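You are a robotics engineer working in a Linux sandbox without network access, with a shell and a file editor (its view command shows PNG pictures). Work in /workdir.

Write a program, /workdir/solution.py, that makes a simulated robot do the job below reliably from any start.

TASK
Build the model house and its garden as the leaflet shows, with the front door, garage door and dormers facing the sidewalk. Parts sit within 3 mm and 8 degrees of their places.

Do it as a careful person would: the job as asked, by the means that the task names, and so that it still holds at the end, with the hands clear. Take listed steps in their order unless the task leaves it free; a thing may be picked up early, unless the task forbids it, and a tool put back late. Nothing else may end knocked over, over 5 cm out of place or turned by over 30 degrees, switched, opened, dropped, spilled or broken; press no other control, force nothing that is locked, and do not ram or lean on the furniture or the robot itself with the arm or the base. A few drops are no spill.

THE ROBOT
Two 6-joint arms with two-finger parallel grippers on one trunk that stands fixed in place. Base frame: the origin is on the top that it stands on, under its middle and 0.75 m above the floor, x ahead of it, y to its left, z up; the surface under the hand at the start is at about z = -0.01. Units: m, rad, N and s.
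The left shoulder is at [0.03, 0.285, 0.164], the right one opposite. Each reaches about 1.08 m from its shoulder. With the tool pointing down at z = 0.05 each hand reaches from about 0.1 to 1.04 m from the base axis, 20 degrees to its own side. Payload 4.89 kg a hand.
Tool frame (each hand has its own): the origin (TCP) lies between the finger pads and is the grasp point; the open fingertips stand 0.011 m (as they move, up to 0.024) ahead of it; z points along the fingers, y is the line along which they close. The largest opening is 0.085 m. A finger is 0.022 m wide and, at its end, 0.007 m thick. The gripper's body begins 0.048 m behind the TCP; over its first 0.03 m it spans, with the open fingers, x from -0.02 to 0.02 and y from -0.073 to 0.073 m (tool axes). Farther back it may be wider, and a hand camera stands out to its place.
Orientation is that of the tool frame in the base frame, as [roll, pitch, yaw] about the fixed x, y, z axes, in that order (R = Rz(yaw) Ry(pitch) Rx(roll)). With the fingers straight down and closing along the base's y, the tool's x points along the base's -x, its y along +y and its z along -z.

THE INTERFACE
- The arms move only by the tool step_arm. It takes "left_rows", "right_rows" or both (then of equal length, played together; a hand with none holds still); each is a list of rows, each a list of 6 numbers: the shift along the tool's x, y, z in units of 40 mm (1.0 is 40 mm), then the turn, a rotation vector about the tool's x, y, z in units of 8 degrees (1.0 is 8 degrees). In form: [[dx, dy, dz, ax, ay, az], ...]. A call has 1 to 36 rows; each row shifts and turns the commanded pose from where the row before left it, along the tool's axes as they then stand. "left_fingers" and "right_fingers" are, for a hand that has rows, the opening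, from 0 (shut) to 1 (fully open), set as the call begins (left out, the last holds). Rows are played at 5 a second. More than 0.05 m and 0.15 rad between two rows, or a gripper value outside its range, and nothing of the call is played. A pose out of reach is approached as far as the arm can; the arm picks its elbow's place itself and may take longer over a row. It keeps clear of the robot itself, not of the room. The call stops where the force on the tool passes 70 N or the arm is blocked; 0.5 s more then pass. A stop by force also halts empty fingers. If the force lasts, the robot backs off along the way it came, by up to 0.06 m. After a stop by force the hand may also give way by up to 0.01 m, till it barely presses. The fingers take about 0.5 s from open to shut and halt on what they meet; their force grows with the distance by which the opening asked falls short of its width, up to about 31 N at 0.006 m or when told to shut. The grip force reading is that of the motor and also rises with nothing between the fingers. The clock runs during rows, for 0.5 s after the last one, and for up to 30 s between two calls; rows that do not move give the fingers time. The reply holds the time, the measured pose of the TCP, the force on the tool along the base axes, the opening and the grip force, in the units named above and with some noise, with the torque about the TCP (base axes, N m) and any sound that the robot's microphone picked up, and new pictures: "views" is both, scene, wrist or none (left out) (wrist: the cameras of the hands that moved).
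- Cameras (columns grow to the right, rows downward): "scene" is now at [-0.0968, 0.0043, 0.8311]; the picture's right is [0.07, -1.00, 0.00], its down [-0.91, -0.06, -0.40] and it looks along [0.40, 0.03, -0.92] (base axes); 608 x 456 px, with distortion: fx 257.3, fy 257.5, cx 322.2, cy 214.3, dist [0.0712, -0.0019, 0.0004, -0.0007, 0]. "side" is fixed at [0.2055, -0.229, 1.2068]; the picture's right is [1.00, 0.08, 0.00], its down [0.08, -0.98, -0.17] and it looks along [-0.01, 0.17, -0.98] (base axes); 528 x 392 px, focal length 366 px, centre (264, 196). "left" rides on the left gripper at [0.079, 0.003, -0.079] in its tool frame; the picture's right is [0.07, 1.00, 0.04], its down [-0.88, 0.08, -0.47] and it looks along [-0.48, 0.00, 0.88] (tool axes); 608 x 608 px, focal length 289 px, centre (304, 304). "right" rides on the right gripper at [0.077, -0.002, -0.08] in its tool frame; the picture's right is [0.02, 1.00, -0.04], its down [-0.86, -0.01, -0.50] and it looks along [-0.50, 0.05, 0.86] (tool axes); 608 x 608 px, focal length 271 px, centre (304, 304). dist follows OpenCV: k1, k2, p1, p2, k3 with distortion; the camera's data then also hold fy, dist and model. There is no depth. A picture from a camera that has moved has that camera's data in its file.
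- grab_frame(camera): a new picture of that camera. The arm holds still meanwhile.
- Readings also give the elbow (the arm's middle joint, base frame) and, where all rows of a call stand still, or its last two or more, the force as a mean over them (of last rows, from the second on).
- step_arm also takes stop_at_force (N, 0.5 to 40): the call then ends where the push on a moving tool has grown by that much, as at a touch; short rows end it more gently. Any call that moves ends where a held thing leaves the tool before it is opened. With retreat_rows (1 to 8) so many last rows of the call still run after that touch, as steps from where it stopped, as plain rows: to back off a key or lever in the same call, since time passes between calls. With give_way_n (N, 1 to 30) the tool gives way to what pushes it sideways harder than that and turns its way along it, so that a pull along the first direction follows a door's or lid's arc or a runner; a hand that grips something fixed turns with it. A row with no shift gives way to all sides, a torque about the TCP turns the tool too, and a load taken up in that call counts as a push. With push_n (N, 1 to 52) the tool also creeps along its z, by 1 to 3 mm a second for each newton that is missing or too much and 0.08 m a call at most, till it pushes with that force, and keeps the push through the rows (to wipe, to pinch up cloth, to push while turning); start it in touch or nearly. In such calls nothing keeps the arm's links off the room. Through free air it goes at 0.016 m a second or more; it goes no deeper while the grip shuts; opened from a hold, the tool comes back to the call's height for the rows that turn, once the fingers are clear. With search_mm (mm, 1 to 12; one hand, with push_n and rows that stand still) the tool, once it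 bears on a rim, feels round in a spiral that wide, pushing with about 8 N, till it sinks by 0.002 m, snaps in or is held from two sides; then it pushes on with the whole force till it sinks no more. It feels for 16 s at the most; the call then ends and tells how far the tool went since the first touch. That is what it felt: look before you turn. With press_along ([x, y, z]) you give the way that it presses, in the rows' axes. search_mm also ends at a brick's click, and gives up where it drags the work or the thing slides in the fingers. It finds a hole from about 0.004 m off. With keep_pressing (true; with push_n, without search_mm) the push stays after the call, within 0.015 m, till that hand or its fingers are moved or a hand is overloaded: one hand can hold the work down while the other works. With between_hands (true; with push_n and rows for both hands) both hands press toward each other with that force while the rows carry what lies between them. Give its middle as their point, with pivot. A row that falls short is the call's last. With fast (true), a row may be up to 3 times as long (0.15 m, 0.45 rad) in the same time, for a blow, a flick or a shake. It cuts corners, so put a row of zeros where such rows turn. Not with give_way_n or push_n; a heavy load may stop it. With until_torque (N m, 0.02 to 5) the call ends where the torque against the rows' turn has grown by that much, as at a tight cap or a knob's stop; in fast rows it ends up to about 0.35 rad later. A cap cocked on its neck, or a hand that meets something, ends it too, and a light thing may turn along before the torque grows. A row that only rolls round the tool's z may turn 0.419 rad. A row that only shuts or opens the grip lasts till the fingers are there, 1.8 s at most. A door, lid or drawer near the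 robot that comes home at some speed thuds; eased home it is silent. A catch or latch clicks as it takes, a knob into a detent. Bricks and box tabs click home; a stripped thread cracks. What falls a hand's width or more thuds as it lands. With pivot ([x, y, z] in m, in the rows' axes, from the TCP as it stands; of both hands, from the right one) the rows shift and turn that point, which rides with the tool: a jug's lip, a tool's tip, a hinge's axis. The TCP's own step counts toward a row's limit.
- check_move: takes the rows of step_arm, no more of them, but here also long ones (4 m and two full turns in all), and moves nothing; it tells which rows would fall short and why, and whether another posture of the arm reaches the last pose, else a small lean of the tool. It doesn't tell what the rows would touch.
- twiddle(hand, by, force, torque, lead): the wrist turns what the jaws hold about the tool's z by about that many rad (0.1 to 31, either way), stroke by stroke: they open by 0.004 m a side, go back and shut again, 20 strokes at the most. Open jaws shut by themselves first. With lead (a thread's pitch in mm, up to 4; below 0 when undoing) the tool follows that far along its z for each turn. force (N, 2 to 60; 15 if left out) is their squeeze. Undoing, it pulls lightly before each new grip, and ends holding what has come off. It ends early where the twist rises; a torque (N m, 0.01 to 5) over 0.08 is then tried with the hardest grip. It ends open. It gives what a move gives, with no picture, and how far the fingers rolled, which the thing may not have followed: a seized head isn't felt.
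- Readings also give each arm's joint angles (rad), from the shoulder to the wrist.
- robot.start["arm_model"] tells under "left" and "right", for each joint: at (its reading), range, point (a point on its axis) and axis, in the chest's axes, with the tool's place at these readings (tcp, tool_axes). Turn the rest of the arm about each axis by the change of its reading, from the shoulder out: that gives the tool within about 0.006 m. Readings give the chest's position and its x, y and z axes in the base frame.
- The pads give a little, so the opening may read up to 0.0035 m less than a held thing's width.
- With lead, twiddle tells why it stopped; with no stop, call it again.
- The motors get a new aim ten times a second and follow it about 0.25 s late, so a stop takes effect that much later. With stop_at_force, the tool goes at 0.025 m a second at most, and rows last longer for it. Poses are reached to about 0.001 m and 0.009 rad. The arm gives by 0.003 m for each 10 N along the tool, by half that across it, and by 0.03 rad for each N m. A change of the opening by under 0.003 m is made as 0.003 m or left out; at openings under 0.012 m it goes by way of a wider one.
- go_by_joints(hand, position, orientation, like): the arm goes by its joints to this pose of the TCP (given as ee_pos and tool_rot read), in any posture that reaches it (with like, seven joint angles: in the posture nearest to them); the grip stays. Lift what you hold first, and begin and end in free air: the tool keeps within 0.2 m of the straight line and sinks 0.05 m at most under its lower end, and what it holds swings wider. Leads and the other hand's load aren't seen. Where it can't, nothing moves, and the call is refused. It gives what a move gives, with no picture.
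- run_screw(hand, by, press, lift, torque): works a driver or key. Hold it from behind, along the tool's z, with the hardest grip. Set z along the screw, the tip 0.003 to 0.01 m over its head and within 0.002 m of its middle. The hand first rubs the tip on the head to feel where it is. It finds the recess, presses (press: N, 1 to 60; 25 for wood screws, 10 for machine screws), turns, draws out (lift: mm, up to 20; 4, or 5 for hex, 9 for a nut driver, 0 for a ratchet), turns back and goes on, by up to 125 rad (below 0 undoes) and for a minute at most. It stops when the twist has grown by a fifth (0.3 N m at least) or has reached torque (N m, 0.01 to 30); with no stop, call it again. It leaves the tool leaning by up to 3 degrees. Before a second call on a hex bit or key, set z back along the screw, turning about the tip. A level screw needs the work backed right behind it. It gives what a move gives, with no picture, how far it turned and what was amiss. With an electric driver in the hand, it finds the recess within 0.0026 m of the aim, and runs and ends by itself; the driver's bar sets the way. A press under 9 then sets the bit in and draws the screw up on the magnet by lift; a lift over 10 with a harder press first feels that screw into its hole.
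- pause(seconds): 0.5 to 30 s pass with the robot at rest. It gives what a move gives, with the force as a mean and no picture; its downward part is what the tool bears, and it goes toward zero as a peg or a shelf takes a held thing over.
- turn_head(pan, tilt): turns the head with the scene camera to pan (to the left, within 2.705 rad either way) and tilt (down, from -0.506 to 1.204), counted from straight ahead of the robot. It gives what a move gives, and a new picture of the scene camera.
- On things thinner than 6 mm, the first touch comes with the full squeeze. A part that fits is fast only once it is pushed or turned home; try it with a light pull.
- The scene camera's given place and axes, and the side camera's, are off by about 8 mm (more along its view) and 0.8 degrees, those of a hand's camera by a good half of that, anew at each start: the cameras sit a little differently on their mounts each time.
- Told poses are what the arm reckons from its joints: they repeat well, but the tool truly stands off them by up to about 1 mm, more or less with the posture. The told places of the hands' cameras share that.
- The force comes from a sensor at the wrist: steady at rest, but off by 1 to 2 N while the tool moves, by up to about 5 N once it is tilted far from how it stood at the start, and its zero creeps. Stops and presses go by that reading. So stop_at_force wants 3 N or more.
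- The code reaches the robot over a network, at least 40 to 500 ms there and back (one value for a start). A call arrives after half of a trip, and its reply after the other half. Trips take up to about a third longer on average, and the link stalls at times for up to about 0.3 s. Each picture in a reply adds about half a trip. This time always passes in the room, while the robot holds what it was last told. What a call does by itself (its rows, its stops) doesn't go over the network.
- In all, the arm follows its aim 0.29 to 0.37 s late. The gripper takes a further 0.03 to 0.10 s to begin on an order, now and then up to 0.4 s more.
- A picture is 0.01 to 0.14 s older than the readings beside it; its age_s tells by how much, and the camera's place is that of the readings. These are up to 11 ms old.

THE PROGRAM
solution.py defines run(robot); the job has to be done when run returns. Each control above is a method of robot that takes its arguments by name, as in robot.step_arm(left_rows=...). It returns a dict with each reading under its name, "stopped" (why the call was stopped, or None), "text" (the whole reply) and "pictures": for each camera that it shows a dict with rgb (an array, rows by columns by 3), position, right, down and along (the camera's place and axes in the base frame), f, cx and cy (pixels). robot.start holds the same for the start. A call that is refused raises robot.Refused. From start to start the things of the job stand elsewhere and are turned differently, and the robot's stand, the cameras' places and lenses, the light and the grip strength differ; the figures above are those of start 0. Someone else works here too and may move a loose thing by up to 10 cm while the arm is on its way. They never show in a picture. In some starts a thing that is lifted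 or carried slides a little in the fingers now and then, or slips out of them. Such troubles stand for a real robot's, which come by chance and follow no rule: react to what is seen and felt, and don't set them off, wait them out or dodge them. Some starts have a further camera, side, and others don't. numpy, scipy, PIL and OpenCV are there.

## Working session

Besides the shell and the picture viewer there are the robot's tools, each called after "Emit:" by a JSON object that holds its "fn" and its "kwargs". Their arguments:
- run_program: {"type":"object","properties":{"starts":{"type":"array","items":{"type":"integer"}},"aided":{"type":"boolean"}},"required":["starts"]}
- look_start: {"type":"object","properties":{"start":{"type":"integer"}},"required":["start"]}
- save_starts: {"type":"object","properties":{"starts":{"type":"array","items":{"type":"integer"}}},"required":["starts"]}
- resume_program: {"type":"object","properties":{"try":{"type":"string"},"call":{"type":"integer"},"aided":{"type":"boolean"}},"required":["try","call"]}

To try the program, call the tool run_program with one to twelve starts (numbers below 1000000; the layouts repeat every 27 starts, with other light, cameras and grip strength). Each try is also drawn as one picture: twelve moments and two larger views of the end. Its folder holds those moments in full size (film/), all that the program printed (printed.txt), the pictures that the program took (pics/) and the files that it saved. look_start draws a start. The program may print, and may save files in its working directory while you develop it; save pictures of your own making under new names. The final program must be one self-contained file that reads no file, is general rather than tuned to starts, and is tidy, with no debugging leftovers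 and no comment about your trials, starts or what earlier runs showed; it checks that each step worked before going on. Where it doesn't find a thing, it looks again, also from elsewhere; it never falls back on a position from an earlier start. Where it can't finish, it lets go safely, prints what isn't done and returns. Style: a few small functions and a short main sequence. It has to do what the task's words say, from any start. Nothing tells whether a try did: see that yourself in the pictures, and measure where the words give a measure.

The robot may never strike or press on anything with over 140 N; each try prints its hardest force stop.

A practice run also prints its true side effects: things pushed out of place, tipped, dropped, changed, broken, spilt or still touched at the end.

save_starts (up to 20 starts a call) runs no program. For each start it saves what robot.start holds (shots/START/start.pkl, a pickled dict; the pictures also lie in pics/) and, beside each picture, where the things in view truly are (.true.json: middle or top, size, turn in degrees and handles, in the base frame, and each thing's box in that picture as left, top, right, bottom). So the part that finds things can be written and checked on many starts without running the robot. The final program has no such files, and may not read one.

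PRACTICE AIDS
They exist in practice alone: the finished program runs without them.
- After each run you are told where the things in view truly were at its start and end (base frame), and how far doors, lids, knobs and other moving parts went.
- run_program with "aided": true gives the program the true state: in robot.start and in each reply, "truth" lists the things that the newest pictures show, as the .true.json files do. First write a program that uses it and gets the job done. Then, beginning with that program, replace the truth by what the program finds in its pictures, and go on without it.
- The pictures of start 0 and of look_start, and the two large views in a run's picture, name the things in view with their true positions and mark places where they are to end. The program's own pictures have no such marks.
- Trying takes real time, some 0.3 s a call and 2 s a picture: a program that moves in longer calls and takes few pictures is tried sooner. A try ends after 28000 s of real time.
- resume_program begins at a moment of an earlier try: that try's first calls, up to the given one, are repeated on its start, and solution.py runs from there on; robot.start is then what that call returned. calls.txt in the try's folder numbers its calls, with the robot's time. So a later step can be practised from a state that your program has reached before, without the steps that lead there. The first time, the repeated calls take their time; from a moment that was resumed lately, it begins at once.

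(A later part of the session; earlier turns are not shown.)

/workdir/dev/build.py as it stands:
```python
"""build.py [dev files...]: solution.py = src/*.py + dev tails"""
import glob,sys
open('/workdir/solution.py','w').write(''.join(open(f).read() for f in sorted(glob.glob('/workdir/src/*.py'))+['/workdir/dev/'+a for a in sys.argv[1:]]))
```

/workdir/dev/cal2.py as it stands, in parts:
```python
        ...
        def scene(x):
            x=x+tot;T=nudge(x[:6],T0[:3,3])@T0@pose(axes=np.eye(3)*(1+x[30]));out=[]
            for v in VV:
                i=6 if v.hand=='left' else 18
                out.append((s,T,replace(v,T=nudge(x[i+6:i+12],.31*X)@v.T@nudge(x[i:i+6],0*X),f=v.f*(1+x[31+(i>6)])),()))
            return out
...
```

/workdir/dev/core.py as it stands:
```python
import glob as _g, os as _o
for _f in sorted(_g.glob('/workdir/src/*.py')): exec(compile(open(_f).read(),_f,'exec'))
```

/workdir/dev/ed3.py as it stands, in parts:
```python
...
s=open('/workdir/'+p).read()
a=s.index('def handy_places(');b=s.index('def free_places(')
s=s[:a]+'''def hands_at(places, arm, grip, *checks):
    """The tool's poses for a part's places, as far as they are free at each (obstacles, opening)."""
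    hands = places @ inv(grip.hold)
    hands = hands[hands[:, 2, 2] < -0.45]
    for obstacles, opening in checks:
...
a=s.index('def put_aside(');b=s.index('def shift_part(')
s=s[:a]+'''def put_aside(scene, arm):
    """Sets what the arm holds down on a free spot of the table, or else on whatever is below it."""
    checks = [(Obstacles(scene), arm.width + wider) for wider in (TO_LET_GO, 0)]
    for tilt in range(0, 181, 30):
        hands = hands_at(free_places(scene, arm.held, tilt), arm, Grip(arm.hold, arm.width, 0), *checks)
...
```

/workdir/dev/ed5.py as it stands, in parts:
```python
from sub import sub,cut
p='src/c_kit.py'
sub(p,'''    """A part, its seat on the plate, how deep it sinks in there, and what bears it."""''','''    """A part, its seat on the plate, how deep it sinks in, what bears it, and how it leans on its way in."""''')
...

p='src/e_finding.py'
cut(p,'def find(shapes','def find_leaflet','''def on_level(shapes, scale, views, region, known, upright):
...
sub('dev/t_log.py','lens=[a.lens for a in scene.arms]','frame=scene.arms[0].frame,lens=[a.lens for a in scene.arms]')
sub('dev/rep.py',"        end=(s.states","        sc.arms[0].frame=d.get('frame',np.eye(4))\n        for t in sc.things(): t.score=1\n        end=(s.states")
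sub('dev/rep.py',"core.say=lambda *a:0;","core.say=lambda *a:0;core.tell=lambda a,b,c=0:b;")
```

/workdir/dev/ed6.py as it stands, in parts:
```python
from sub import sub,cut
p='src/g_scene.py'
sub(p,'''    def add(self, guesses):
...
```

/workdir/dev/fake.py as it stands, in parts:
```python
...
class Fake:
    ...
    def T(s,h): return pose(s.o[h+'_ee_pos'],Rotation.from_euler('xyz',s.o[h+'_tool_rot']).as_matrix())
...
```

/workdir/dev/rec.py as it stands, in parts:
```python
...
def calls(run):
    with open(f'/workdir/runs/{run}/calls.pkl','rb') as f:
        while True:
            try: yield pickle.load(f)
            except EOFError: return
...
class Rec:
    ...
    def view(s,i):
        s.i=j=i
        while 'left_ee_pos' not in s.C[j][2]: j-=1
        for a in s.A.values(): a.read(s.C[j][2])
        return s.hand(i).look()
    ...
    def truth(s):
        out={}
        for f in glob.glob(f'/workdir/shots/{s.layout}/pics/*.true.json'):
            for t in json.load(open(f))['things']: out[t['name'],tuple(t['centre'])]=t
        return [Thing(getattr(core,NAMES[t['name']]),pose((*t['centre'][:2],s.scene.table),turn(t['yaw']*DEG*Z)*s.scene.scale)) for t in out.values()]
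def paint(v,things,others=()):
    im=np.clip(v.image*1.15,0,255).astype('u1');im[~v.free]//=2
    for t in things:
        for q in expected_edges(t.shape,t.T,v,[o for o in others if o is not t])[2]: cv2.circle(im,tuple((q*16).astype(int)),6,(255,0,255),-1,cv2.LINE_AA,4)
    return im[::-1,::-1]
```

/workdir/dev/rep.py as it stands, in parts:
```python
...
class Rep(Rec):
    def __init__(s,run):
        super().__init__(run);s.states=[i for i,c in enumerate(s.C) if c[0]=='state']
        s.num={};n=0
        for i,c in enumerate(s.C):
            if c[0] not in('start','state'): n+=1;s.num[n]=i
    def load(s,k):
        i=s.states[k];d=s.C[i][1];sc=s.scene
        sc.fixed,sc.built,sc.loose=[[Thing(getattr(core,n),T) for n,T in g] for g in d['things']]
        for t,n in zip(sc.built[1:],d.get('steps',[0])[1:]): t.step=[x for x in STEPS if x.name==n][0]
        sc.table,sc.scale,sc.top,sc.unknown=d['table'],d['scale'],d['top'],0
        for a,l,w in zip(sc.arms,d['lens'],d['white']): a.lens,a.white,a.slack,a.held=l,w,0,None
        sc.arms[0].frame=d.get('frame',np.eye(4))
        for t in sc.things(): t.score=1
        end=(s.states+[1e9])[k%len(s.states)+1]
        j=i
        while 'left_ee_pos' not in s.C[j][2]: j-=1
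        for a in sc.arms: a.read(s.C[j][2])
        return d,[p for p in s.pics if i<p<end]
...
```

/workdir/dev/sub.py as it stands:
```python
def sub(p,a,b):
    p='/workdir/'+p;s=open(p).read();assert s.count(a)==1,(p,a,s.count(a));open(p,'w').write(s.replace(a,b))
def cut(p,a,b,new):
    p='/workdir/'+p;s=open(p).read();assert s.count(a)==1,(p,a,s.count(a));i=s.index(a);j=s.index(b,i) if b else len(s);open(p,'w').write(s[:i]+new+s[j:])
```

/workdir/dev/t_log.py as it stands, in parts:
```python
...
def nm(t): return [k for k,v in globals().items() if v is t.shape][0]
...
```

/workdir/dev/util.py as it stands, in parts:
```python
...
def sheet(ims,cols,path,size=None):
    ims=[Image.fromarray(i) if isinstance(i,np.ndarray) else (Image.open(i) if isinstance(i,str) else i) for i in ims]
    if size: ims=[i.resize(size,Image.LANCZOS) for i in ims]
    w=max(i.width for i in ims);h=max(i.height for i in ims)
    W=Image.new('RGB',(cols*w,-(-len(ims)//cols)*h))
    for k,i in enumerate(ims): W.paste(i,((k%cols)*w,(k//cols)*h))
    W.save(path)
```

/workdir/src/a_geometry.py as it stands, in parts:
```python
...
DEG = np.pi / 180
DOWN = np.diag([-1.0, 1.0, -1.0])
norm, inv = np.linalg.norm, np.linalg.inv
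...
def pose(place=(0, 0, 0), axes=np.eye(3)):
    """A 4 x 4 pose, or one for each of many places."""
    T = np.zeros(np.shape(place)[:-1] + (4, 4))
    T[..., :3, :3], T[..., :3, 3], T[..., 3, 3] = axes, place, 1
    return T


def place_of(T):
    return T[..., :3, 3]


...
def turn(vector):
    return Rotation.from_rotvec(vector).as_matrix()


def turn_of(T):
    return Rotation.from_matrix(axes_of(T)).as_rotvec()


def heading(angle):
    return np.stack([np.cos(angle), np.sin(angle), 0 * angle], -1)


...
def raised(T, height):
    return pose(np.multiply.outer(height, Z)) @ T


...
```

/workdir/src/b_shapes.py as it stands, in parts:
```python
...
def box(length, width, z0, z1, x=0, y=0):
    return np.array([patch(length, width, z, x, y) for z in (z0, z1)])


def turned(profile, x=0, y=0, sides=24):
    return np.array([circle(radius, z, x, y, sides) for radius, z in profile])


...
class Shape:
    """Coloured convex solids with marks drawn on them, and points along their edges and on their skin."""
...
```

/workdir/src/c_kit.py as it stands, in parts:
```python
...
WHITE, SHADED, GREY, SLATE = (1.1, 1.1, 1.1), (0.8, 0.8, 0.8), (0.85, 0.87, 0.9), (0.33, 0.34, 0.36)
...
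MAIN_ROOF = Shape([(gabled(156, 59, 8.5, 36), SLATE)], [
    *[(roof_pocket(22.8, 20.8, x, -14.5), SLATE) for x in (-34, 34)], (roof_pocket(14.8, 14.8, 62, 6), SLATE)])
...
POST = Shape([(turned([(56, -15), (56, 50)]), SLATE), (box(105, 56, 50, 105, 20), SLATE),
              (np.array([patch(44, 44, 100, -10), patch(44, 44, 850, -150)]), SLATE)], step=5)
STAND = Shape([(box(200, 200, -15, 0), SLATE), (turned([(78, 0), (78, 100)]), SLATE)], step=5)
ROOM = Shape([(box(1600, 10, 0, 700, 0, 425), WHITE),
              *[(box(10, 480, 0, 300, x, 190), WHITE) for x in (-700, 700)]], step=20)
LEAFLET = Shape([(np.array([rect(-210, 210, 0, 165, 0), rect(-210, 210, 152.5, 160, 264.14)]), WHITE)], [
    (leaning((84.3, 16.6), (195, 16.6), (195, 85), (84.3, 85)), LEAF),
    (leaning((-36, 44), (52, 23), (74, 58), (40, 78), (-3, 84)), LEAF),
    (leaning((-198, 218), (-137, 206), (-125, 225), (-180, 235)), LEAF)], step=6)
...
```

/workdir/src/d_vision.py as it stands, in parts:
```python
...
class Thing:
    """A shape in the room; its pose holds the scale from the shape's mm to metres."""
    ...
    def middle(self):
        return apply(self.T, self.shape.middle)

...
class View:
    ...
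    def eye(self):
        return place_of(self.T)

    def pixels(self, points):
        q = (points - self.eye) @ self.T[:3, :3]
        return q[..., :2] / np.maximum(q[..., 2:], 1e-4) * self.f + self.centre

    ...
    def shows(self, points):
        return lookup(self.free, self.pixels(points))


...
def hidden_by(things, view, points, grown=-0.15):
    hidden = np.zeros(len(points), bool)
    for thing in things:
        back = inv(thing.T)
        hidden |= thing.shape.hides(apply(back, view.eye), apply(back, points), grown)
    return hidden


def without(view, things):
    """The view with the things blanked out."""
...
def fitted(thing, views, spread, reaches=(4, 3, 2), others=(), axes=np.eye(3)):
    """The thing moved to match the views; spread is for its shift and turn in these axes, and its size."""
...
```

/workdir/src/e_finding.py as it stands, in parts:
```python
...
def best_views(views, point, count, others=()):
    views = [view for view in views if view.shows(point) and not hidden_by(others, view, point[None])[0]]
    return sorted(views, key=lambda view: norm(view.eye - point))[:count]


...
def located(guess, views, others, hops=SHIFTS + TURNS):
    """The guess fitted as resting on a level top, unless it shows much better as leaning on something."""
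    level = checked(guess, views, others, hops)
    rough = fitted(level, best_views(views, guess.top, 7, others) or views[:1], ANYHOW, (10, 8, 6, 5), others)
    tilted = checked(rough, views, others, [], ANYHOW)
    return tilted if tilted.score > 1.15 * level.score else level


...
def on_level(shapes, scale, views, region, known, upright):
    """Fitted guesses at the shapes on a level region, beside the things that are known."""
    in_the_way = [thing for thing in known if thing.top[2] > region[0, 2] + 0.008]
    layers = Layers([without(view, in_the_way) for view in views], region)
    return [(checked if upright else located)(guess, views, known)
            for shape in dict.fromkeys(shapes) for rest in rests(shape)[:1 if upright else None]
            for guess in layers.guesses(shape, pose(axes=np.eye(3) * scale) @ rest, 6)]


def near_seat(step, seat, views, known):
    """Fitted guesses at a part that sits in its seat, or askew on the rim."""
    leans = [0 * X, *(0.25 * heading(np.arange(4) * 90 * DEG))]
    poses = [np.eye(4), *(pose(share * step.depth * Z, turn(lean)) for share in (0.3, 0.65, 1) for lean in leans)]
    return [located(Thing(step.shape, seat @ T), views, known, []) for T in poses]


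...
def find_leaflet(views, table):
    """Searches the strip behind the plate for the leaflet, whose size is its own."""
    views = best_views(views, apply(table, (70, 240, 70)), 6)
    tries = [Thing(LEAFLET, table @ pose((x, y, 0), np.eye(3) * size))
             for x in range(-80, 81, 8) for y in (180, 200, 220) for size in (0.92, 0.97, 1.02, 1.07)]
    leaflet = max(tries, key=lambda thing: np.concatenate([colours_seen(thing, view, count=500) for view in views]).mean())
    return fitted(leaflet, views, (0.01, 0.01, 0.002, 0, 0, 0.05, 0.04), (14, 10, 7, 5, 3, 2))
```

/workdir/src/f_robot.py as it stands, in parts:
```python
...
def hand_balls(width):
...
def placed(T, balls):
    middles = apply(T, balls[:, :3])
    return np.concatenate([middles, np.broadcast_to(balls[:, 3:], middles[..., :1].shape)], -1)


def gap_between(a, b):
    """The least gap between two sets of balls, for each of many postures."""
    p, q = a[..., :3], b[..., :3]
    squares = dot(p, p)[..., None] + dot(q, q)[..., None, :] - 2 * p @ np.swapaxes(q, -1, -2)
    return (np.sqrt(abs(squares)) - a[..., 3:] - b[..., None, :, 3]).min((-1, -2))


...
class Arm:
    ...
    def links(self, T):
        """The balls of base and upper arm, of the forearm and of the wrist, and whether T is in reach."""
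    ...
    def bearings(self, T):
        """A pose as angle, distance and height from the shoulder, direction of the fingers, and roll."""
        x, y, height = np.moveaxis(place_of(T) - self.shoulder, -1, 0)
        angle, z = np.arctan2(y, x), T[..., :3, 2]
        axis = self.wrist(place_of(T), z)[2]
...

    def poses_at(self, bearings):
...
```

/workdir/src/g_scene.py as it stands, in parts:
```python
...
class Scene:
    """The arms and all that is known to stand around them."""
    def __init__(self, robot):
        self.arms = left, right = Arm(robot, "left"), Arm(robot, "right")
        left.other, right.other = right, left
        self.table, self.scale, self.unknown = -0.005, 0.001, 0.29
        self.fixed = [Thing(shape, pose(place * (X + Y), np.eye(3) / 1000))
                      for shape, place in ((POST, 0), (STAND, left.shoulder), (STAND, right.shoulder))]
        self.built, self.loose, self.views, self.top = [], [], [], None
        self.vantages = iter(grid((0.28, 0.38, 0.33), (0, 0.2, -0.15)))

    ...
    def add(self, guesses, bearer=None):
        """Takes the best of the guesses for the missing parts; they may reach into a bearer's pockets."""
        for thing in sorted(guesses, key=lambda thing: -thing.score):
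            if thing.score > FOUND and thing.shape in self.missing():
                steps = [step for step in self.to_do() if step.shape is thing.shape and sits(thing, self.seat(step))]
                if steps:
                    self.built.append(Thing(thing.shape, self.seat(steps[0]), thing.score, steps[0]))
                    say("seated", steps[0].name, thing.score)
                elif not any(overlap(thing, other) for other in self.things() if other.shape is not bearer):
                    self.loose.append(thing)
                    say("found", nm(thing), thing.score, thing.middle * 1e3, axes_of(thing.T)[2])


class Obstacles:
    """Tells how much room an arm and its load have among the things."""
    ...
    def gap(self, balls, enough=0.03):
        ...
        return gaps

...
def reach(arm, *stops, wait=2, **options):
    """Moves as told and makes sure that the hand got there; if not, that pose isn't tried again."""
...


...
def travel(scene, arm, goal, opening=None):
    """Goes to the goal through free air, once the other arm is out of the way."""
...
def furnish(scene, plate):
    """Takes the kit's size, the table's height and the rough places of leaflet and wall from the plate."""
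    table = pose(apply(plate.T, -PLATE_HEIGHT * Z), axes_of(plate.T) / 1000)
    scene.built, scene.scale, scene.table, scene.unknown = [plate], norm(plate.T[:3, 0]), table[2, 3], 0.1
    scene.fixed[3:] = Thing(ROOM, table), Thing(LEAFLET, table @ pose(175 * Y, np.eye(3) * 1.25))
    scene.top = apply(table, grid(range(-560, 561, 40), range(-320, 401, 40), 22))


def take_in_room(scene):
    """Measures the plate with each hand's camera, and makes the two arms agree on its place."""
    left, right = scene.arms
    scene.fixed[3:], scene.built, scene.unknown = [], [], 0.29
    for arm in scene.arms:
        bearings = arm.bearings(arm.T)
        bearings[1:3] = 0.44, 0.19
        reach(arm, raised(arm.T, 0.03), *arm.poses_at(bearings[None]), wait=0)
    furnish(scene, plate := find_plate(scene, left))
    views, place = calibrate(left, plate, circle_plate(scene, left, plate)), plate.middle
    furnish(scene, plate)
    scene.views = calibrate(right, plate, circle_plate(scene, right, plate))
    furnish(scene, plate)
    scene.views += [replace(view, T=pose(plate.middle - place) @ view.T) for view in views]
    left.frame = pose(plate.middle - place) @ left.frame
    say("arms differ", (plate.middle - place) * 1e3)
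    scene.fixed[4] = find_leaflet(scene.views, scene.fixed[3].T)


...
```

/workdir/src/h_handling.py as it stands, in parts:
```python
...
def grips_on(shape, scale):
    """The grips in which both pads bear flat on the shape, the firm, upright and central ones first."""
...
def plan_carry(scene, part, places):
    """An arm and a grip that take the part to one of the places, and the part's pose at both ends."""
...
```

```bash
cd /workdir/dev; cat > q1.py <<'E'
from rec import *
for L in (2,7,4):
    out={}
    for f in glob.glob(f'/workdir/shots/{L}/pics/*.true.json'):
        for t in json.load(open(f))['things']: out[t['name'],tuple(t['centre'])]=t
    print(L,[(k[0],k[1]) for k in out if 'hedge' in k[0] or 'fence' in k[0] or 'main' in k[0]])
E
python3 q1.py; ls -la ../runs/012_start{2,7,4}/calls.pkl; grep -n 'found HEDGE\|found FENCE' ../runs/012_start{2,7}/log.txt | cut -c1-160 | head; ls ../shots/2/pics; grep -n -A6 '===== main roof' ../runs/012_start4/log.txt | head -20 | cut -c1-200
```

```text
2 [('main roof', (0.546, 0.45, 0.011)), ('model hedge', (0.154, -0.316, 0.004))]
7 [('main roof', (0.275, 0.237, 0.011)), ('model hedge', (0.135, -0.314, 0.004))]
4 [('main roof', (0.087, 0.274, 0.018)), ('model hedge', (0.581, 0.533, 0.01))]
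-rw-r--r-- 1 agent agent 605409768 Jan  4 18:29 ../runs/012_start2/calls.pkl
-rw-r--r-- 1 agent agent 186586664 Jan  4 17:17 ../runs/012_start4/calls.pkl
-rw-r--r-- 1 agent agent 325030909 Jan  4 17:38 ../runs/012_start7/calls.pkl
../runs/012_start2/log.txt:126:[81] found HEDGE 0.8314232357919042 [264.0164   9.1938   1.4066] [-0.0263 -0.0356  0.999 ]
../runs/012_start2/log.txt:262:[150] found FENCE 0.5206713390312698 [ 224.7639 -104.063    28.3024] [-0.0116 -0.437  -0.8994]
../runs/012_start2/log.txt:403:[250] found FENCE 0.5240430622712908 [ 592.3881 -432.8233    5.1917] [0. 0. 1.]
../runs/012_start2/log.txt:1584:[465] found HEDGE 0.8054118548367993 [274.3678   9.7647   0.685 ] [-0.0001 -0.2928  0.9562]
../runs/012_start7/log.txt:121:[37] found FENCE 0.5793681101717088 [ 192.7335 -383.6461    5.4839] [0. 0. 1.]
../runs/012_start7/log.txt:122:[63] found HEDGE 0.8383773419159372 [273.2889 -92.0951   1.799 ] [0.0001 0.0349 0.9994]
000_left.json
000_left.png
000_left.true.json
000_right.json
000_right.png
000_right.true.json
000_scene.json
000_scene.png
000_scene.true.json
000_side.json
000_side.png
000_side.true.json
353:[69] ===== main roof
354-[72] SHIFT ROUND_TREE 0 left 0.4714968078052124
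355-[72]   #259 left 26 t 761.4 [0.3842, 0.4254, 0.0919] F [-0.1, 1.1, -0.1] w 0.0468  
356-[72]   #260 grab_frame {'camera': 'left'}
357-[73] hover 0.7918966435221227 [ 0.4572 -0.5746 -0.    ]
358-[73]   #261 left 15 t 765.5 [0.3848, 0.4241, 0.0577] F [-0.2, 1.5, -0.3] w 0.0468  
359-[73]   #262 left 5 t 772.0 [0.3848, 0.4241, 0.0577] F [-0.2, 1.6, 0.0] w 0.0343  
--
380:[75] ===== main roof
381-[76] SHIFT ROUND_TREE 0 left 0.4714968078052124
382-[76]   #279 left 8 t 801.5 [0.4119, 0.3073, 0.0928] F [0.0, 1.2, -0.1] w 0.0472  
383-[76]   #280 grab_frame {'camera': 'left'}
384-[77] hover 0.8103429926411571 [-0.1479 -0.0774 -0.    ]
385-[77]   #281 left 19 t 806.4 [0.4117, 0.3073, 0.0572] F [0.0, 1.1, -0.5] w 0.0472  
386-[77]   #282 left 5 t 812.9 [0.4117, 0.3073, 0.0572] F [-0.2, 1.2, -0.4] w 0.0351  
--
407:[82] ===== main roof
408-[83] SHIFT ROUND_TREE 0 right 1.0497659271021647
409-[84]   #299 left 36 t 851.1 [-0.2739, 0.7559, 0.3477] F [-0.3, 1.3, -0.1] w 0.085  
410-[84]   #300 left 7 t 853.2 [-0.3079, 0.7301, 0.3536] F [-0.2, 1.1, -0.4] w 0.085  
```

```bash
cd /workdir/dev; python3 - <<'E'
from sub import *
sub('rec.py',"def __init__(s,run):\n        s.run=run;s.C=list(calls(run))","def __init__(s,run,limit=1500):\n        import itertools;s.run=run;s.C=list(itertools.islice(calls(run),limit))")
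sub('rep.py',"def __init__(s,run):\n        super().__init__(run)","def __init__(s,run,limit=1500):\n        super().__init__(run,limit)")
E
cat > q2.py <<'E'
from rep import *
from util import sheet
ims=[]
for run,p in (('012_start2',(0.154,-0.316,0.004)),('012_start7',(0.135,-0.314,0.004))):
    r=Rep(run,260);r.load(0);p=np.array(p)
    V=[r.view(i) for i in r.pics if i<r.states[0]]
    V=[v for v in V if (abs(v.pixels(p)-304)<290).all() and (p-v.eye)@v.T[:3,2]>0]
    V.sort(key=lambda v:norm(v.eye-p))
    print(run,len(V),[(round(norm(v.eye-p),2),bool(v.shows(p)),bool(hidden_by(r.scene.fixed,v,p[None])[0])) for v in V[:14]])
    for v in V[:8]:
        u,w=v.pixels(p).astype(int);im=np.pad(paint(without(v,r.scene.fixed),[])[::-1,::-1],((70,70),(70,70),(0,0)))[w:w+140,u:u+140]
        ims.append(cv2.resize(im,None,fx=2,fy=2))
sheet(ims,4)
E
python3 q2.py; grep -n "def sheet" -A8 util.py
```

```text
22:def sheet(ims,cols,path,size=None):
23-    ims=[Image.fromarray(i) if isinstance(i,np.ndarray) else (Image.open(i) if isinstance(i,str) else i) for i in ims]
24-    if size: ims=[i.resize(size,Image.LANCZOS) for i in ims]
25-    w=max(i.width for i in ims);h=max(i.height for i in ims)
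26-    W=Image.new('RGB',(cols*w,-(-len(ims)//cols)*h))
27-    for k,i in enumerate(ims): W.paste(i,((k%cols)*w,(k//cols)*h))
28-    W.save(path)Traceback (most recent call last):
  File "<stdin>", line 2, in <module>
  File "/workdir/dev/sub.py", line 2, in sub
    p='/workdir/'+p;s=open(p).read();assert s.count(a)==1,(p,a,s.count(a));open(p,'w').write(s.replace(a,b))
                      ~~~~^^^
FileNotFoundError: [Errno 2] No such file or directory: '/workdir/rec.py'
Traceback (most recent call last):
  File "/workdir/dev/q2.py", line 5, in <module>
    r=Rep(run,260);r.load(0);p=np.array(p)
TypeError: Rep.__init__() takes 2 positional arguments but 3 were given
```

View /workdir/view/a.png

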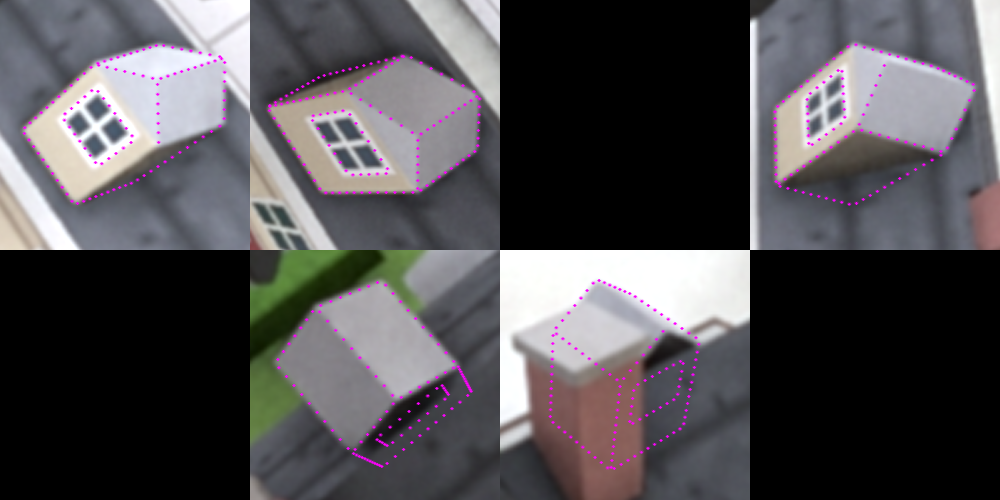

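```bash
cd /workdir/dev; python3 - <<'E'
from sub import *
sub('dev/rec.py',"def __init__(s,run):\n        s.run=run;s.C=list(calls(run))","def __init__(s,run,limit=1500):\n        import itertools;s.run=run;s.C=list(itertools.islice(calls(run),limit))")
sub('dev/rep.py',"def __init__(s,run):\n        super().__init__(run)","def __init__(s,run,limit=1500):\n        super().__init__(run,limit)")
sub('dev/util.py',"def sheet(ims,cols,path,size=None)","def sheet(ims,cols,path='/workdir/view/a.png',size=None)")
E
python3 q2.py
```

```text
012_start2 39 [(np.float64(0.24), True, False), (np.float64(0.24), True, False), (np.float64(0.27), True, False), (np.float64(0.28), True, False), (np.float64(0.31), True, False), (np.float64(0.32), True, False), (np.float64(0.33), False, False), (np.float64(0.34), True, False), (np.float64(0.34), False, False), (np.float64(0.35), True, False), (np.float64(0.35), True, False), (np.float64(0.35), True, False), (np.float64(0.37), True, False), (np.float64(0.38), False, False)]
012_start7 20 [(np.float64(0.3), True, False), (np.float64(0.33), True, False), (np.float64(0.35), True, False), (np.float64(0.35), True, False), (np.float64(0.36), True, False), (np.float64(0.37), True, False), (np.float64(0.37), True, False), (np.float64(0.39), True, False), (np.float64(0.44), True, False), (np.float64(0.46), True, False), (np.float64(0.47), False, True), (np.float64(0.47), True, False), (np.float64(0.48), False, True), (np.float64(0.51), False, False)]
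```

View /workdir/view/a.png

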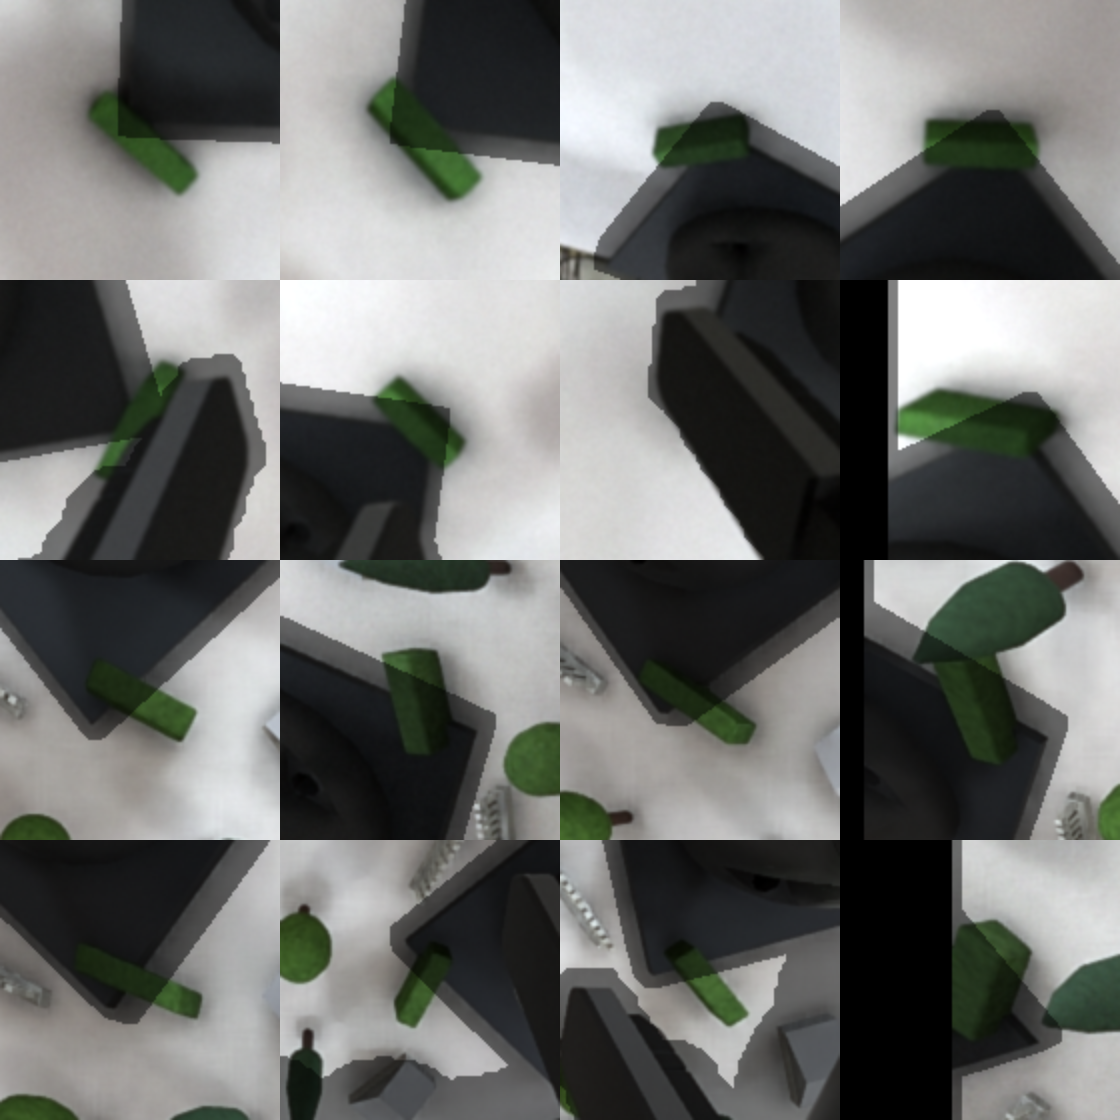

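```bash
cd /workdir/dev; cat > q1.py <<'E'
from rec import *
for L in range(32):
    out={}
    for f in glob.glob(f'/workdir/shots/{L}/pics/*.true.json'):
        for t in json.load(open(f))['things']: out[t['name'],tuple(t['centre'])]=t
    tz=[round(k[1][2]-t['size'][2]/2,4) for k,t in out.items() if 'hedge' in k[0]]
    near=[(k[0],k[1]) for k,t in out.items() if abs(k[1][0]-.06)<.09+max(t['size'][:2])/2 and abs(abs(k[1][1])-.42)<.09+max(t['size'][:2])/2]
    print(L,tz,near)
E
python3 q1.py; cat > q3.py <<'E'
from rep import *
from util import sheet
ims=[]
for run in ('012_start2','012_start7'):
    r=Rep(run,260);r.load(0);a=r.scene.arms[1];p=a.shoulder*(X+Y);print(p,r.scene.table)
    V=[r.view(i) for i in r.pics if i<r.states[0]]
    V=best_views(V,p+(.085,.085,0),8)
    S=Shape([(box(180,180,-4,0),SLATE)],step=5)
    t=fitted(Thing(S,pose(p,np.eye(3)/1000)),V,(.002,.002,.005,0,0,0.001,.05),(8,6,4,3,2))
    print(t.T[:3,3],norm(t.T[:3,0])*180e3,t.score)
    for v in V[:4]:
        u,w=v.pixels(p+(.085,.085,0)).astype(int);im=np.pad(paint(replace(v,image=255*(v.image/255)**.5/1.15),[t])[::-1,::-1],((70,70),(70,70),(0,0)))[w:w+140,u:u+140]
        ims.append(cv2.resize(im,None,fx=2,fy=2))
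sheet(ims,4)
E
python3 q3.py
```

```text
0 [-0.009] []
1 [-0.0015] [('brick ground floor', (0.162, 0.259, 0.021))]
2 [-0.006] [('model hedge', (0.154, -0.316, 0.004))]
3 [-0.008] [('round model tree', (0.156, -0.326, 0.022))]
4 [-0.0005] [('main roof', (0.087, 0.274, 0.018))]
5 [-0.0015] []
6 [-0.009] []
7 [-0.006] [('model hedge', (0.135, -0.314, 0.004))]
8 [-0.0035] [('brick ground floor', (0.209, 0.359, 0.02))]
9 [-0.003] []
10 [-0.0065] []
11 [-0.0005] []
12 [-0.006] []
13 [-0.008] []
14 [-0.001] []
15 [-0.002] [('main roof', (0.228, 0.299, 0.017))]
16 [-0.0085] []
17 [-0.002] []
18 [-0.006] []
19 [-0.008] [('dormer', (0.142, -0.33, 0.007))]
20 [-0.006] []
21 [-0.003] []
22 [-0.007] [('main roof', (0.11, 0.286, 0.01))]
23 [-0.007] [('porch deck', (0.144, -0.317, 0.0))]
24 [-0.0035] []
25 [0.0] [('main roof', (0.155, 0.277, 0.019))]
26 [-0.0015] []
27 [-0.009] []
28 [-0.0015] [('brick ground floor', (0.162, 0.259, 0.021))]
29 [-0.006] [('model hedge', (0.154, -0.316, 0.004))]
30 [-0.008] [('round model tree', (0.156, -0.326, 0.022))]
31 [-0.0005] [('main roof', (0.087, 0.274, 0.018))]
[ 0.06 -0.42  0.  ] -0.005454842691349562
[ 0.058 -0.424 -0.   ] 200.74096914698364 0.5302300113775348
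[ 0.06 -0.42  0.  ] -0.0056694228329408625
[ 0.054 -0.42  -0.001] 193.41407103616035 0.3349733669581894
```

View /workdir/view/a.png

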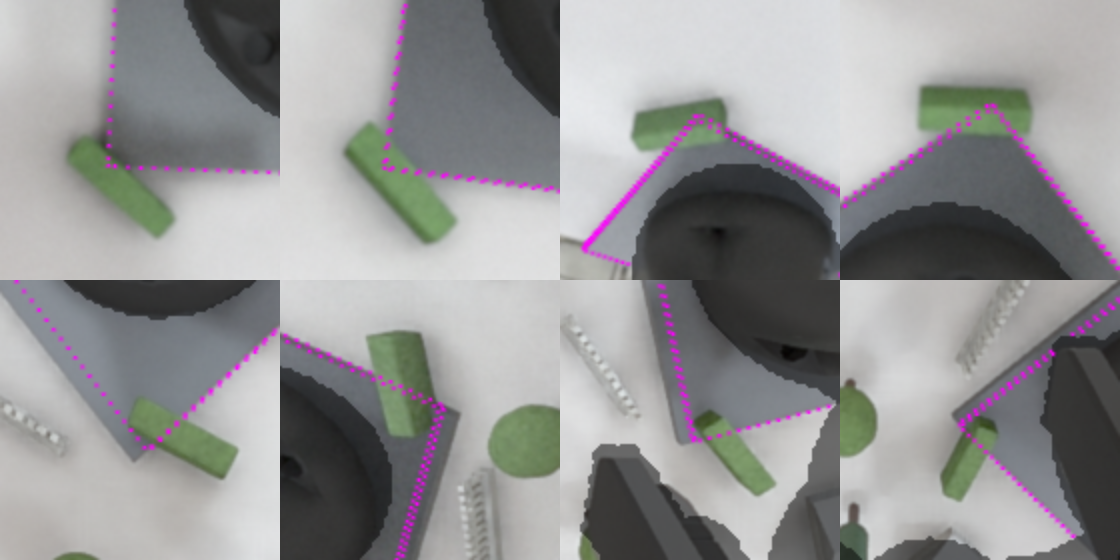

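```bash
cd /workdir/dev; python3 - <<'E'
from sub import *
sub('src/c_kit.py',"STAND = Shape([(box(200, 200, -15, 0), SLATE), (turned([(78, 0), (78, 100)]), SLATE)], step=5)",
"FOOT = Shape([(box(200, 200, -15, 0), SLATE)], step=4)\nSTAND = Shape([(turned([(78, 0), (78, 100)]), SLATE)], step=5)")
sub('src/g_scene.py',"""        self.fixed = [Thing(shape, pose(place * (X + Y), np.eye(3) / 1000))
                      for shape, place in ((POST, 0), (STAND, left.shoulder), (STAND, right.shoulder))]
        self.built, self.loose, self.views, self.top = [], [], [], None""",
"""        self.trunk = [Thing(shape, pose(place * (X + Y), np.eye(3) / 1000))
                      for shape, place in ((POST, 0), *product((FOOT, STAND), (left.shoulder, right.shoulder)))]
        self.fixed, self.built, self.loose, self.views, self.top = self.trunk, [], [], [], None""")
sub('src/g_scene.py',"if other.shape is not bearer):","if other.shape not in (bearer, FOOT)):")
sub('src/g_scene.py',"scene.fixed[3:] = Thing(ROOM, table), Thing(LEAFLET, table @ pose(175 * Y, np.eye(3) * 1.25))","scene.fixed = [*scene.trunk, Thing(ROOM, table), Thing(LEAFLET, table @ pose(175 * Y, np.eye(3) * 1.25))]")
sub('src/g_scene.py',"scene.fixed[3:], scene.built, scene.unknown = [], [], 0.29","scene.fixed, scene.built, scene.unknown = scene.trunk, [], 0.29")
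sub('src/g_scene.py',"scene.fixed[4] = find_leaflet(scene.views, scene.fixed[3].T)","scene.fixed[-1] = find_leaflet(scene.views, scene.fixed[-2].T)")
sub('src/e_finding.py',"region[0, 2] + 0.008]","region[0, 2] + 0.008 and thing.shape is not FOOT]")
sub('src/e_finding.py',"    return [located(Thing(step.shape, seat @ T), views, known, []) for T in poses]",
"""    guesses = [located(Thing(step.shape, seat @ T), views, known, []) for T in poses]
    return [guess for guess in guesses if guess.middle[2] > Thing(step.shape, seat).middle[2] - 0.002]""")
sub('dev/rep.py',"        for t,n in zip(sc.built[1:]","        sc.fixed=sc.trunk+sc.fixed[-2:]\n        for t,n in zip(sc.built[1:]")
E
cat fake.py | head -40; cat > pickable.py <<'E'
"""pick-side feasibility from truth"""
from rep import *
def scene_of(L):
    class R: pass
    r=R();r.start=pickle.load(open(f'/workdir/shots/{L}/start.pkl','rb'));r.layout=L;sc=r.scene=Scene(r)
    out={}
    for f in glob.glob(f'/workdir/shots/{L}/pics/*.true.json'):
        for t in json.load(open(f))['things']: out[t['name']]=t
    t=out['model hedge'];sc.table=t['centre'][2]-t['size'][2]/2;sc.unknown=0
    sc.scale=[1.0557,.985,.928,.9617,.9801,1.0,.928,.9705,1.0199,.9717,.9954,.9932,.9425,1.0455,1.049,1.0339,1.0818,1.0383,.9467,.9404,1.0383,.9303,.9347,1.049,.9216,1.0702,1.072][L%27]/1000
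    sc.loose=Rec.truth(r);return sc
if __name__=='__main__':
  for L in map(int,sys.argv[1:]):
    sc=scene_of(L);o=[]
    for part in sc.loose:
        if min(norm((part.middle-a.shoulder)[:2]) for a in sc.arms)>.3 and norm(part.middle)>.25: continue
        p=plan_carry(sc,part,part.T@part.shape.turns)
        if not p: o.append(f'NONE {nm(part)} {part.middle[:2].round(3)}')
        elif p[1].cost>grips_on(part.shape,sc.scale)[0].cost+.7: o.append(f'{nm(part)} {p[0].name} {p[1].cost:.1f}')
    print(L,o,flush=True)
E
(python3 pickable.py $(seq 0 2 26) > /tmp/p0 2>&1 &) ; python3 pickable.py $(seq 1 2 26) > /tmp/p1 2>&1; sleep 20; cat /tmp/p0 /tmp/p1 | sort -n
```

```text
from geo import *
import time
class Fake:
    Refused=Exception
    def __init__(s,n):
        s.start=pickle.load(open(f'../shots/{n}/start.pkl','rb'));s.o=dict(s.start);s.t=0;s.calls=0
    def T(s,h): return pose(s.o[h+'_ee_pos'],Rotation.from_euler('xyz',s.o[h+'_tool_rot']).as_matrix())
    def step_arm(s,**kw):
        h='left' if 'left_rows' in kw else 'right';T=s.T(h);s.calls+=1
        for r in np.array(kw[h+'_rows']):
            assert norm(r[:3])*.04<=.05 and norm(r[3:])*8*DEG<=.15,r
            T=T@pose(r[:3]*.04,turn(r[3:]*8*DEG));s.t+=.2
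        s.t+=.7;s.o[h+'_ee_pos']=T[:3,3];s.o[h+'_tool_rot']=Rotation.from_matrix(T[:3,:3]).as_euler('xyz')
        if h+'_fingers' in kw: s.o[h+'_width']=kw[h+'_fingers']*.085
        return s.o
    def grab_frame(s,camera):
        p=dict(s.start['pictures'][camera]);T0=pose(s.start[camera+'_ee_pos'],Rotation.from_euler('xyz',s.start[camera+'_tool_rot']).as_matrix())
        C=s.T(camera)@inv(T0)@camera_pose(p);p.update(position=C[:3,3],right=C[:3,0],down=C[:3,1],along=C[:3,2]);return {'pictures':{camera:p}}
0 []
1 []
2 []
3 []
4 ['NONE MAIN_ROOF [0.087 0.274]']
5 []
6 []
7 ['HEDGE left 1.5']
8 []
9 []
10 []
11 []
12 []
13 []
14 []
15 []
16 ['DORMER left 1.1']
17 []
18 []
19 ['DORMER left 1.8']
20 []
21 []
22 ['DECK left 1.4']
23 []
24 []
25 []
26 []
```

```bash
cd /workdir/dev; cat > q4.py <<'E'
from pickable import *
sc=scene_of(4);part=[t for t in sc.loose if t.shape is MAIN_ROOF][0];print(turn_of(part.T)/DEG)
ob=Obstacles(sc);G=grips_on(MAIN_ROOF,sc.scale);print(len(G))
for arm in sc.arms:
  rows=[]
  for g in G:
    for H in part.T@part.shape.turns@inv(g.hold):
        if H[2,2]>-.2: continue
        P=H[None];upper,fore,wrist,fine=arm.links(P)
        hand = placed(P, np.array([(0, 0, -0.11, 0.05), (0.085, 0, -0.092, 0.022), (-0.05, 0, -0.1, 0.025),*product([0], (-0.05, 0.05), (-0.075, -0.04, -0.005), [0.025])]))
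        other=np.vstack(arm.other.links(arm.other.parked)[:2])
        m=[gap_between(a,b)[0]-l for a,b,l in((wrist, upper, 0.046), (hand, upper, 0.034), (hand, fore, 0.03),(wrist, other, 0.035), (hand, other, 0.03), (fore, other, 0.035))]
        hg=ob.gap(placed(P,hand_balls(g.width+.012)))[0];ag=ob.gap(np.concatenate(arm.links(P)[:3],1)[:,10:])[0]-.018
        rows.append((min(*m,hg+.003,ag)-(0 if fine[0] else 1),fine[0],H[:3,2].round(2),(H[:3,3]*1e3).round(),round(arm.bearings(H)[6],1),(np.r_[m,hg,ag]*1e3).round()))
  rows.sort(key=lambda r:-r[0]);seen=set()
  for r in rows:
    k=tuple(r[2]),r[4]>0
    if k not in seen and len(seen)<7: seen.add(k);print(arm.name,*r[1:])
E
python3 q4.py
```

```text
[ 0.  0. 14.]
3432
left True [-0.84 -0.21 -0.5 ] [137. 286.  12.] -0.0 [ 42. -24.  91. 623. 549. 567. -13. -14.]
left True [-0.94 -0.23 -0.26] [ 94. 276.  17.] -0.0 [ 32. -33.  91. 609. 533. 592. -24. -32.]
left True [ 0.49  0.12 -0.87] [ 44. 263.  24.] -1.8 [-42.  -8.  37. 521. 510. 617.   5.  12.]
left True [ 0.49  0.12 -0.87] [ 44. 263.  24.] 1.3 [-42.  -8.  27. 521. 510. 617.   5.  12.]
left True [ 0.69  0.17 -0.71] [ 94. 276.  23.] 1.2 [-57. -23.   3. 519. 518. 615.   2.  12.]
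left True [ 0.69  0.17 -0.71] [ 94. 276.  23.] -1.9 [-57. -23.  13. 519. 518. 615.   2.  12.]
left True [-0.69 -0.17 -0.71] [134. 286.  16.] -0.0 [  7. -58.  90. 611. 547. 544.  -3.  12.]
right True [ 0.49  0.12 -0.87] [ 44. 263.  24.] 1.3 [250. 411.  43.  54.  -4. 148.   5.  12.]
right True [ 0.49  0.12 -0.87] [ 44. 263.  24.] -1.9 [250. 411.  43.  54.  -4. 148.   5.  12.]
right True [ 0.25  0.06 -0.97] [ 49. 264.  23.] -1.9 [251. 416.  66.  33.  -7. 153.   5.  12.]
right True [ 0.25  0.06 -0.97] [ 49. 264.  23.] 1.2 [251. 416.  66.  33.  -7. 153.   5.  12.]
right True [ 0.  0. -1.] [ 54. 266.  22.] 1.1 [251. 415.  87.  17. -10. 165.   5.  12.]
right True [ 0.  0. -1.] [ 54. 266.  22.] -2.0 [251. 415.  87.  17. -10. 165.   5.  12.]
right True [-0.69 -0.17 -0.71] [134. 286.  16.] 0.7 [251. 334. 126.  65. -10. 252.  -3.  12.]
```

View /workdir/shots/4/pics/000_scene.png

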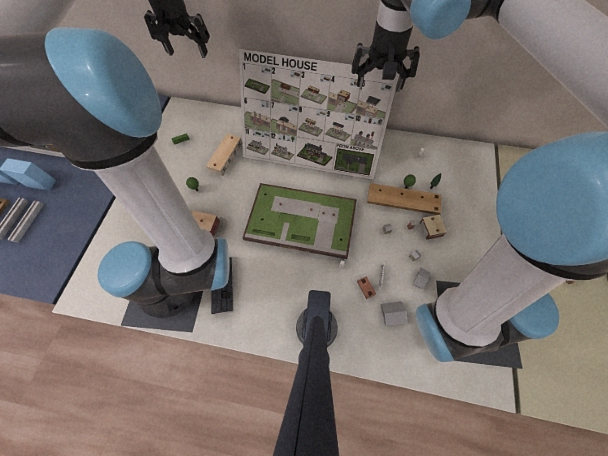

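```bash
cd /workdir/dev; python3 - <<'E'
import pickle
d=pickle.load(open('../runs/006_start2/limits.pkl','rb'));print(type(d),len(d));print(str(d[0])[-900:])
E
cat > t_base.py <<'E'

def run(robot):
    sc=Scene(robot);L,R=sc.arms;out=[]
    for arm in sc.arms:
        b=arm.bearings(arm.T);b[1:3]=.44,.19;reach(arm,raised(arm.T,.03),*arm.poses_at(b[None]))
    travel(sc,L,L.parked);sc.unknown=0.1
    for w in (.07,.025):
      for yaw in (14,59,104):
        travel(sc,R,pose((.22,.12,.2),turn(yaw*DEG*Z)@DOWN),w)
        for tilt in (0,-30):
          for ang,z in ((-90,.022),(-90,.07),(-50,.022),(-50,.12)):
            A=turn(yaw*DEG*Z)@turn(tilt*DEG*Y)@DOWN
            P=np.array([R.T]+[pose(L.shoulder*(X+Y)+d*heading(ang*DEG)+z*Z,A) for d in np.r_[.3,np.arange(.24,.07,-.005)]])
            rows=[[*place_of(h)/.04,*turn_of(h)/(8*DEG)] for h in inv(P[:-1])@P[1:]]
            try: o=robot.check_move(right_rows=np.array(rows).tolist())
            except robot.Refused as e: o={'text':str(e)}
            out.append((w,yaw,tilt,ang,z,P,o))
    pickle.dump(out,open('base.pkl','wb'))
E
python3 build.py t_log.py t_base.py
```

```text
<class 'list'> 450
 -0.79571074]])), (array([ 0.13288827, -0.09757386,  0.07565469]), array([[ 0.10375145, -0.90966161, -0.40218328],
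       [-0.88604328,  0.09916793, -0.45287198],
       [ 0.45184394,  0.40333792, -0.79571074]])), (array([ 0.12445077, -0.09757386,  0.07565469]), array([[ 0.08630757, -0.9114821 , -0.40218328],
       [-0.88398111,  0.11612217, -0.45287198],
       [ 0.4594871 ,  0.3946087 , -0.79571074]])), (array([ 0.11601327, -0.09757386,  0.07565469]), array([[ 0.06851652, -0.91299184, -0.40218328],
       [-0.88154854,  0.13333843, -0.45287198],
       [ 0.46709491,  0.3855733 , -0.79571074]])), (array([ 0.10757577, -0.09757386,  0.07565469]), array([[ 0.05039167, -0.91417137, -0.40218328],
       [-0.87872998,  0.15079981, -0.45287198],
       [ 0.47465176,  0.37623148, -0.79571074]]))], 'every row is in reach', [-0.714, -0.326, 0.0, 1.833, 1.504, 1.564, -0.002], 0.24793028831481934)
```

Emit:
{"fn": "run_program", "kwargs": {"starts": [4]}}

```text
start 4: the program ran to its end; ended at 36 s after 57 calls; force stops 0; side effects: none; picture: runs/013_start4/film.png
truly, at the start (base frame, m): brick ground floor middle [0.266, 0.403, 0.022], turned 84.0 degrees; upper floor middle [0.527, 0.362, 0.019], turned 165.0 degrees; main roof middle [0.087, 0.274, 0.018], turned 14.0 degrees; dormer middle [0.223, -0.264, 0.016], turned 130.0 degrees; dormer middle [0.301, -0.186, 0.016], turned 19.0 degrees; chimney middle [0.319, -0.257, 0.018], turned -76.0 degrees; brick garage middle [0.318, -0.32, 0.02], turned -162.0 degrees; garage roof middle [0.056, -0.202, 0.013], turned 103.0 degrees; porch deck middle [0.118, -0.128, 0.006], turned -149.0 degrees; porch roof middle [0.16, -0.282, 0.01], turned -25.0 degrees; porch column middle [0.173, -0.055, 0.02], turned 67.0 degrees; porch column middle [0.593, -0.298, 0.02], turned -33.0 degrees; round model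 tree middle [0.385, 0.425, 0.031], turned -140.0 degrees; round model tree middle [0.461, -0.249, 0.031], turned -137.0 degrees; model cypress middle [0.467, -0.33, 0.042], turned -141.0 degrees; model hedge middle [0.581, 0.533, 0.01], turned 121.0 degrees
truly, at the end (base frame, m): brick ground floor middle [0.266, 0.403, 0.022], turned 84.0 degrees; upper floor middle [0.527, 0.362, 0.019], turned 165.0 degrees; main roof middle [0.087, 0.274, 0.018], turned 14.0 degrees; dormer middle [0.223, -0.264, 0.016], turned 130.0 degrees; dormer middle [0.301, -0.186, 0.016], turned 19.0 degrees; chimney middle [0.319, -0.257, 0.018], turned -76.0 degrees; brick garage middle [0.318, -0.32, 0.02], turned -162.0 degrees; garage roof middle [0.056, -0.202, 0.013], turned 103.0 degrees; porch deck middle [0.118, -0.128, 0.006], turned -149.0 degrees; porch roof middle [0.16, -0.282, 0.01], turned -25.0 degrees; porch column middle [0.173, -0.055, 0.02], turned 67.0 degrees; porch column middle [0.593, -0.298, 0.02], turned -33.0 degrees; round model tree middle [0.385, 0.425, 0.031], turned -140.0 degrees; round model tree middle [0.461, -0.249, 0.031], turned -137.0 degrees; model cypress middle [0.467, -0.33, 0.042], turned -141.0 degrees; model hedge middle [0.581, 0.533, 0.01], turned 121.0 degrees
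```

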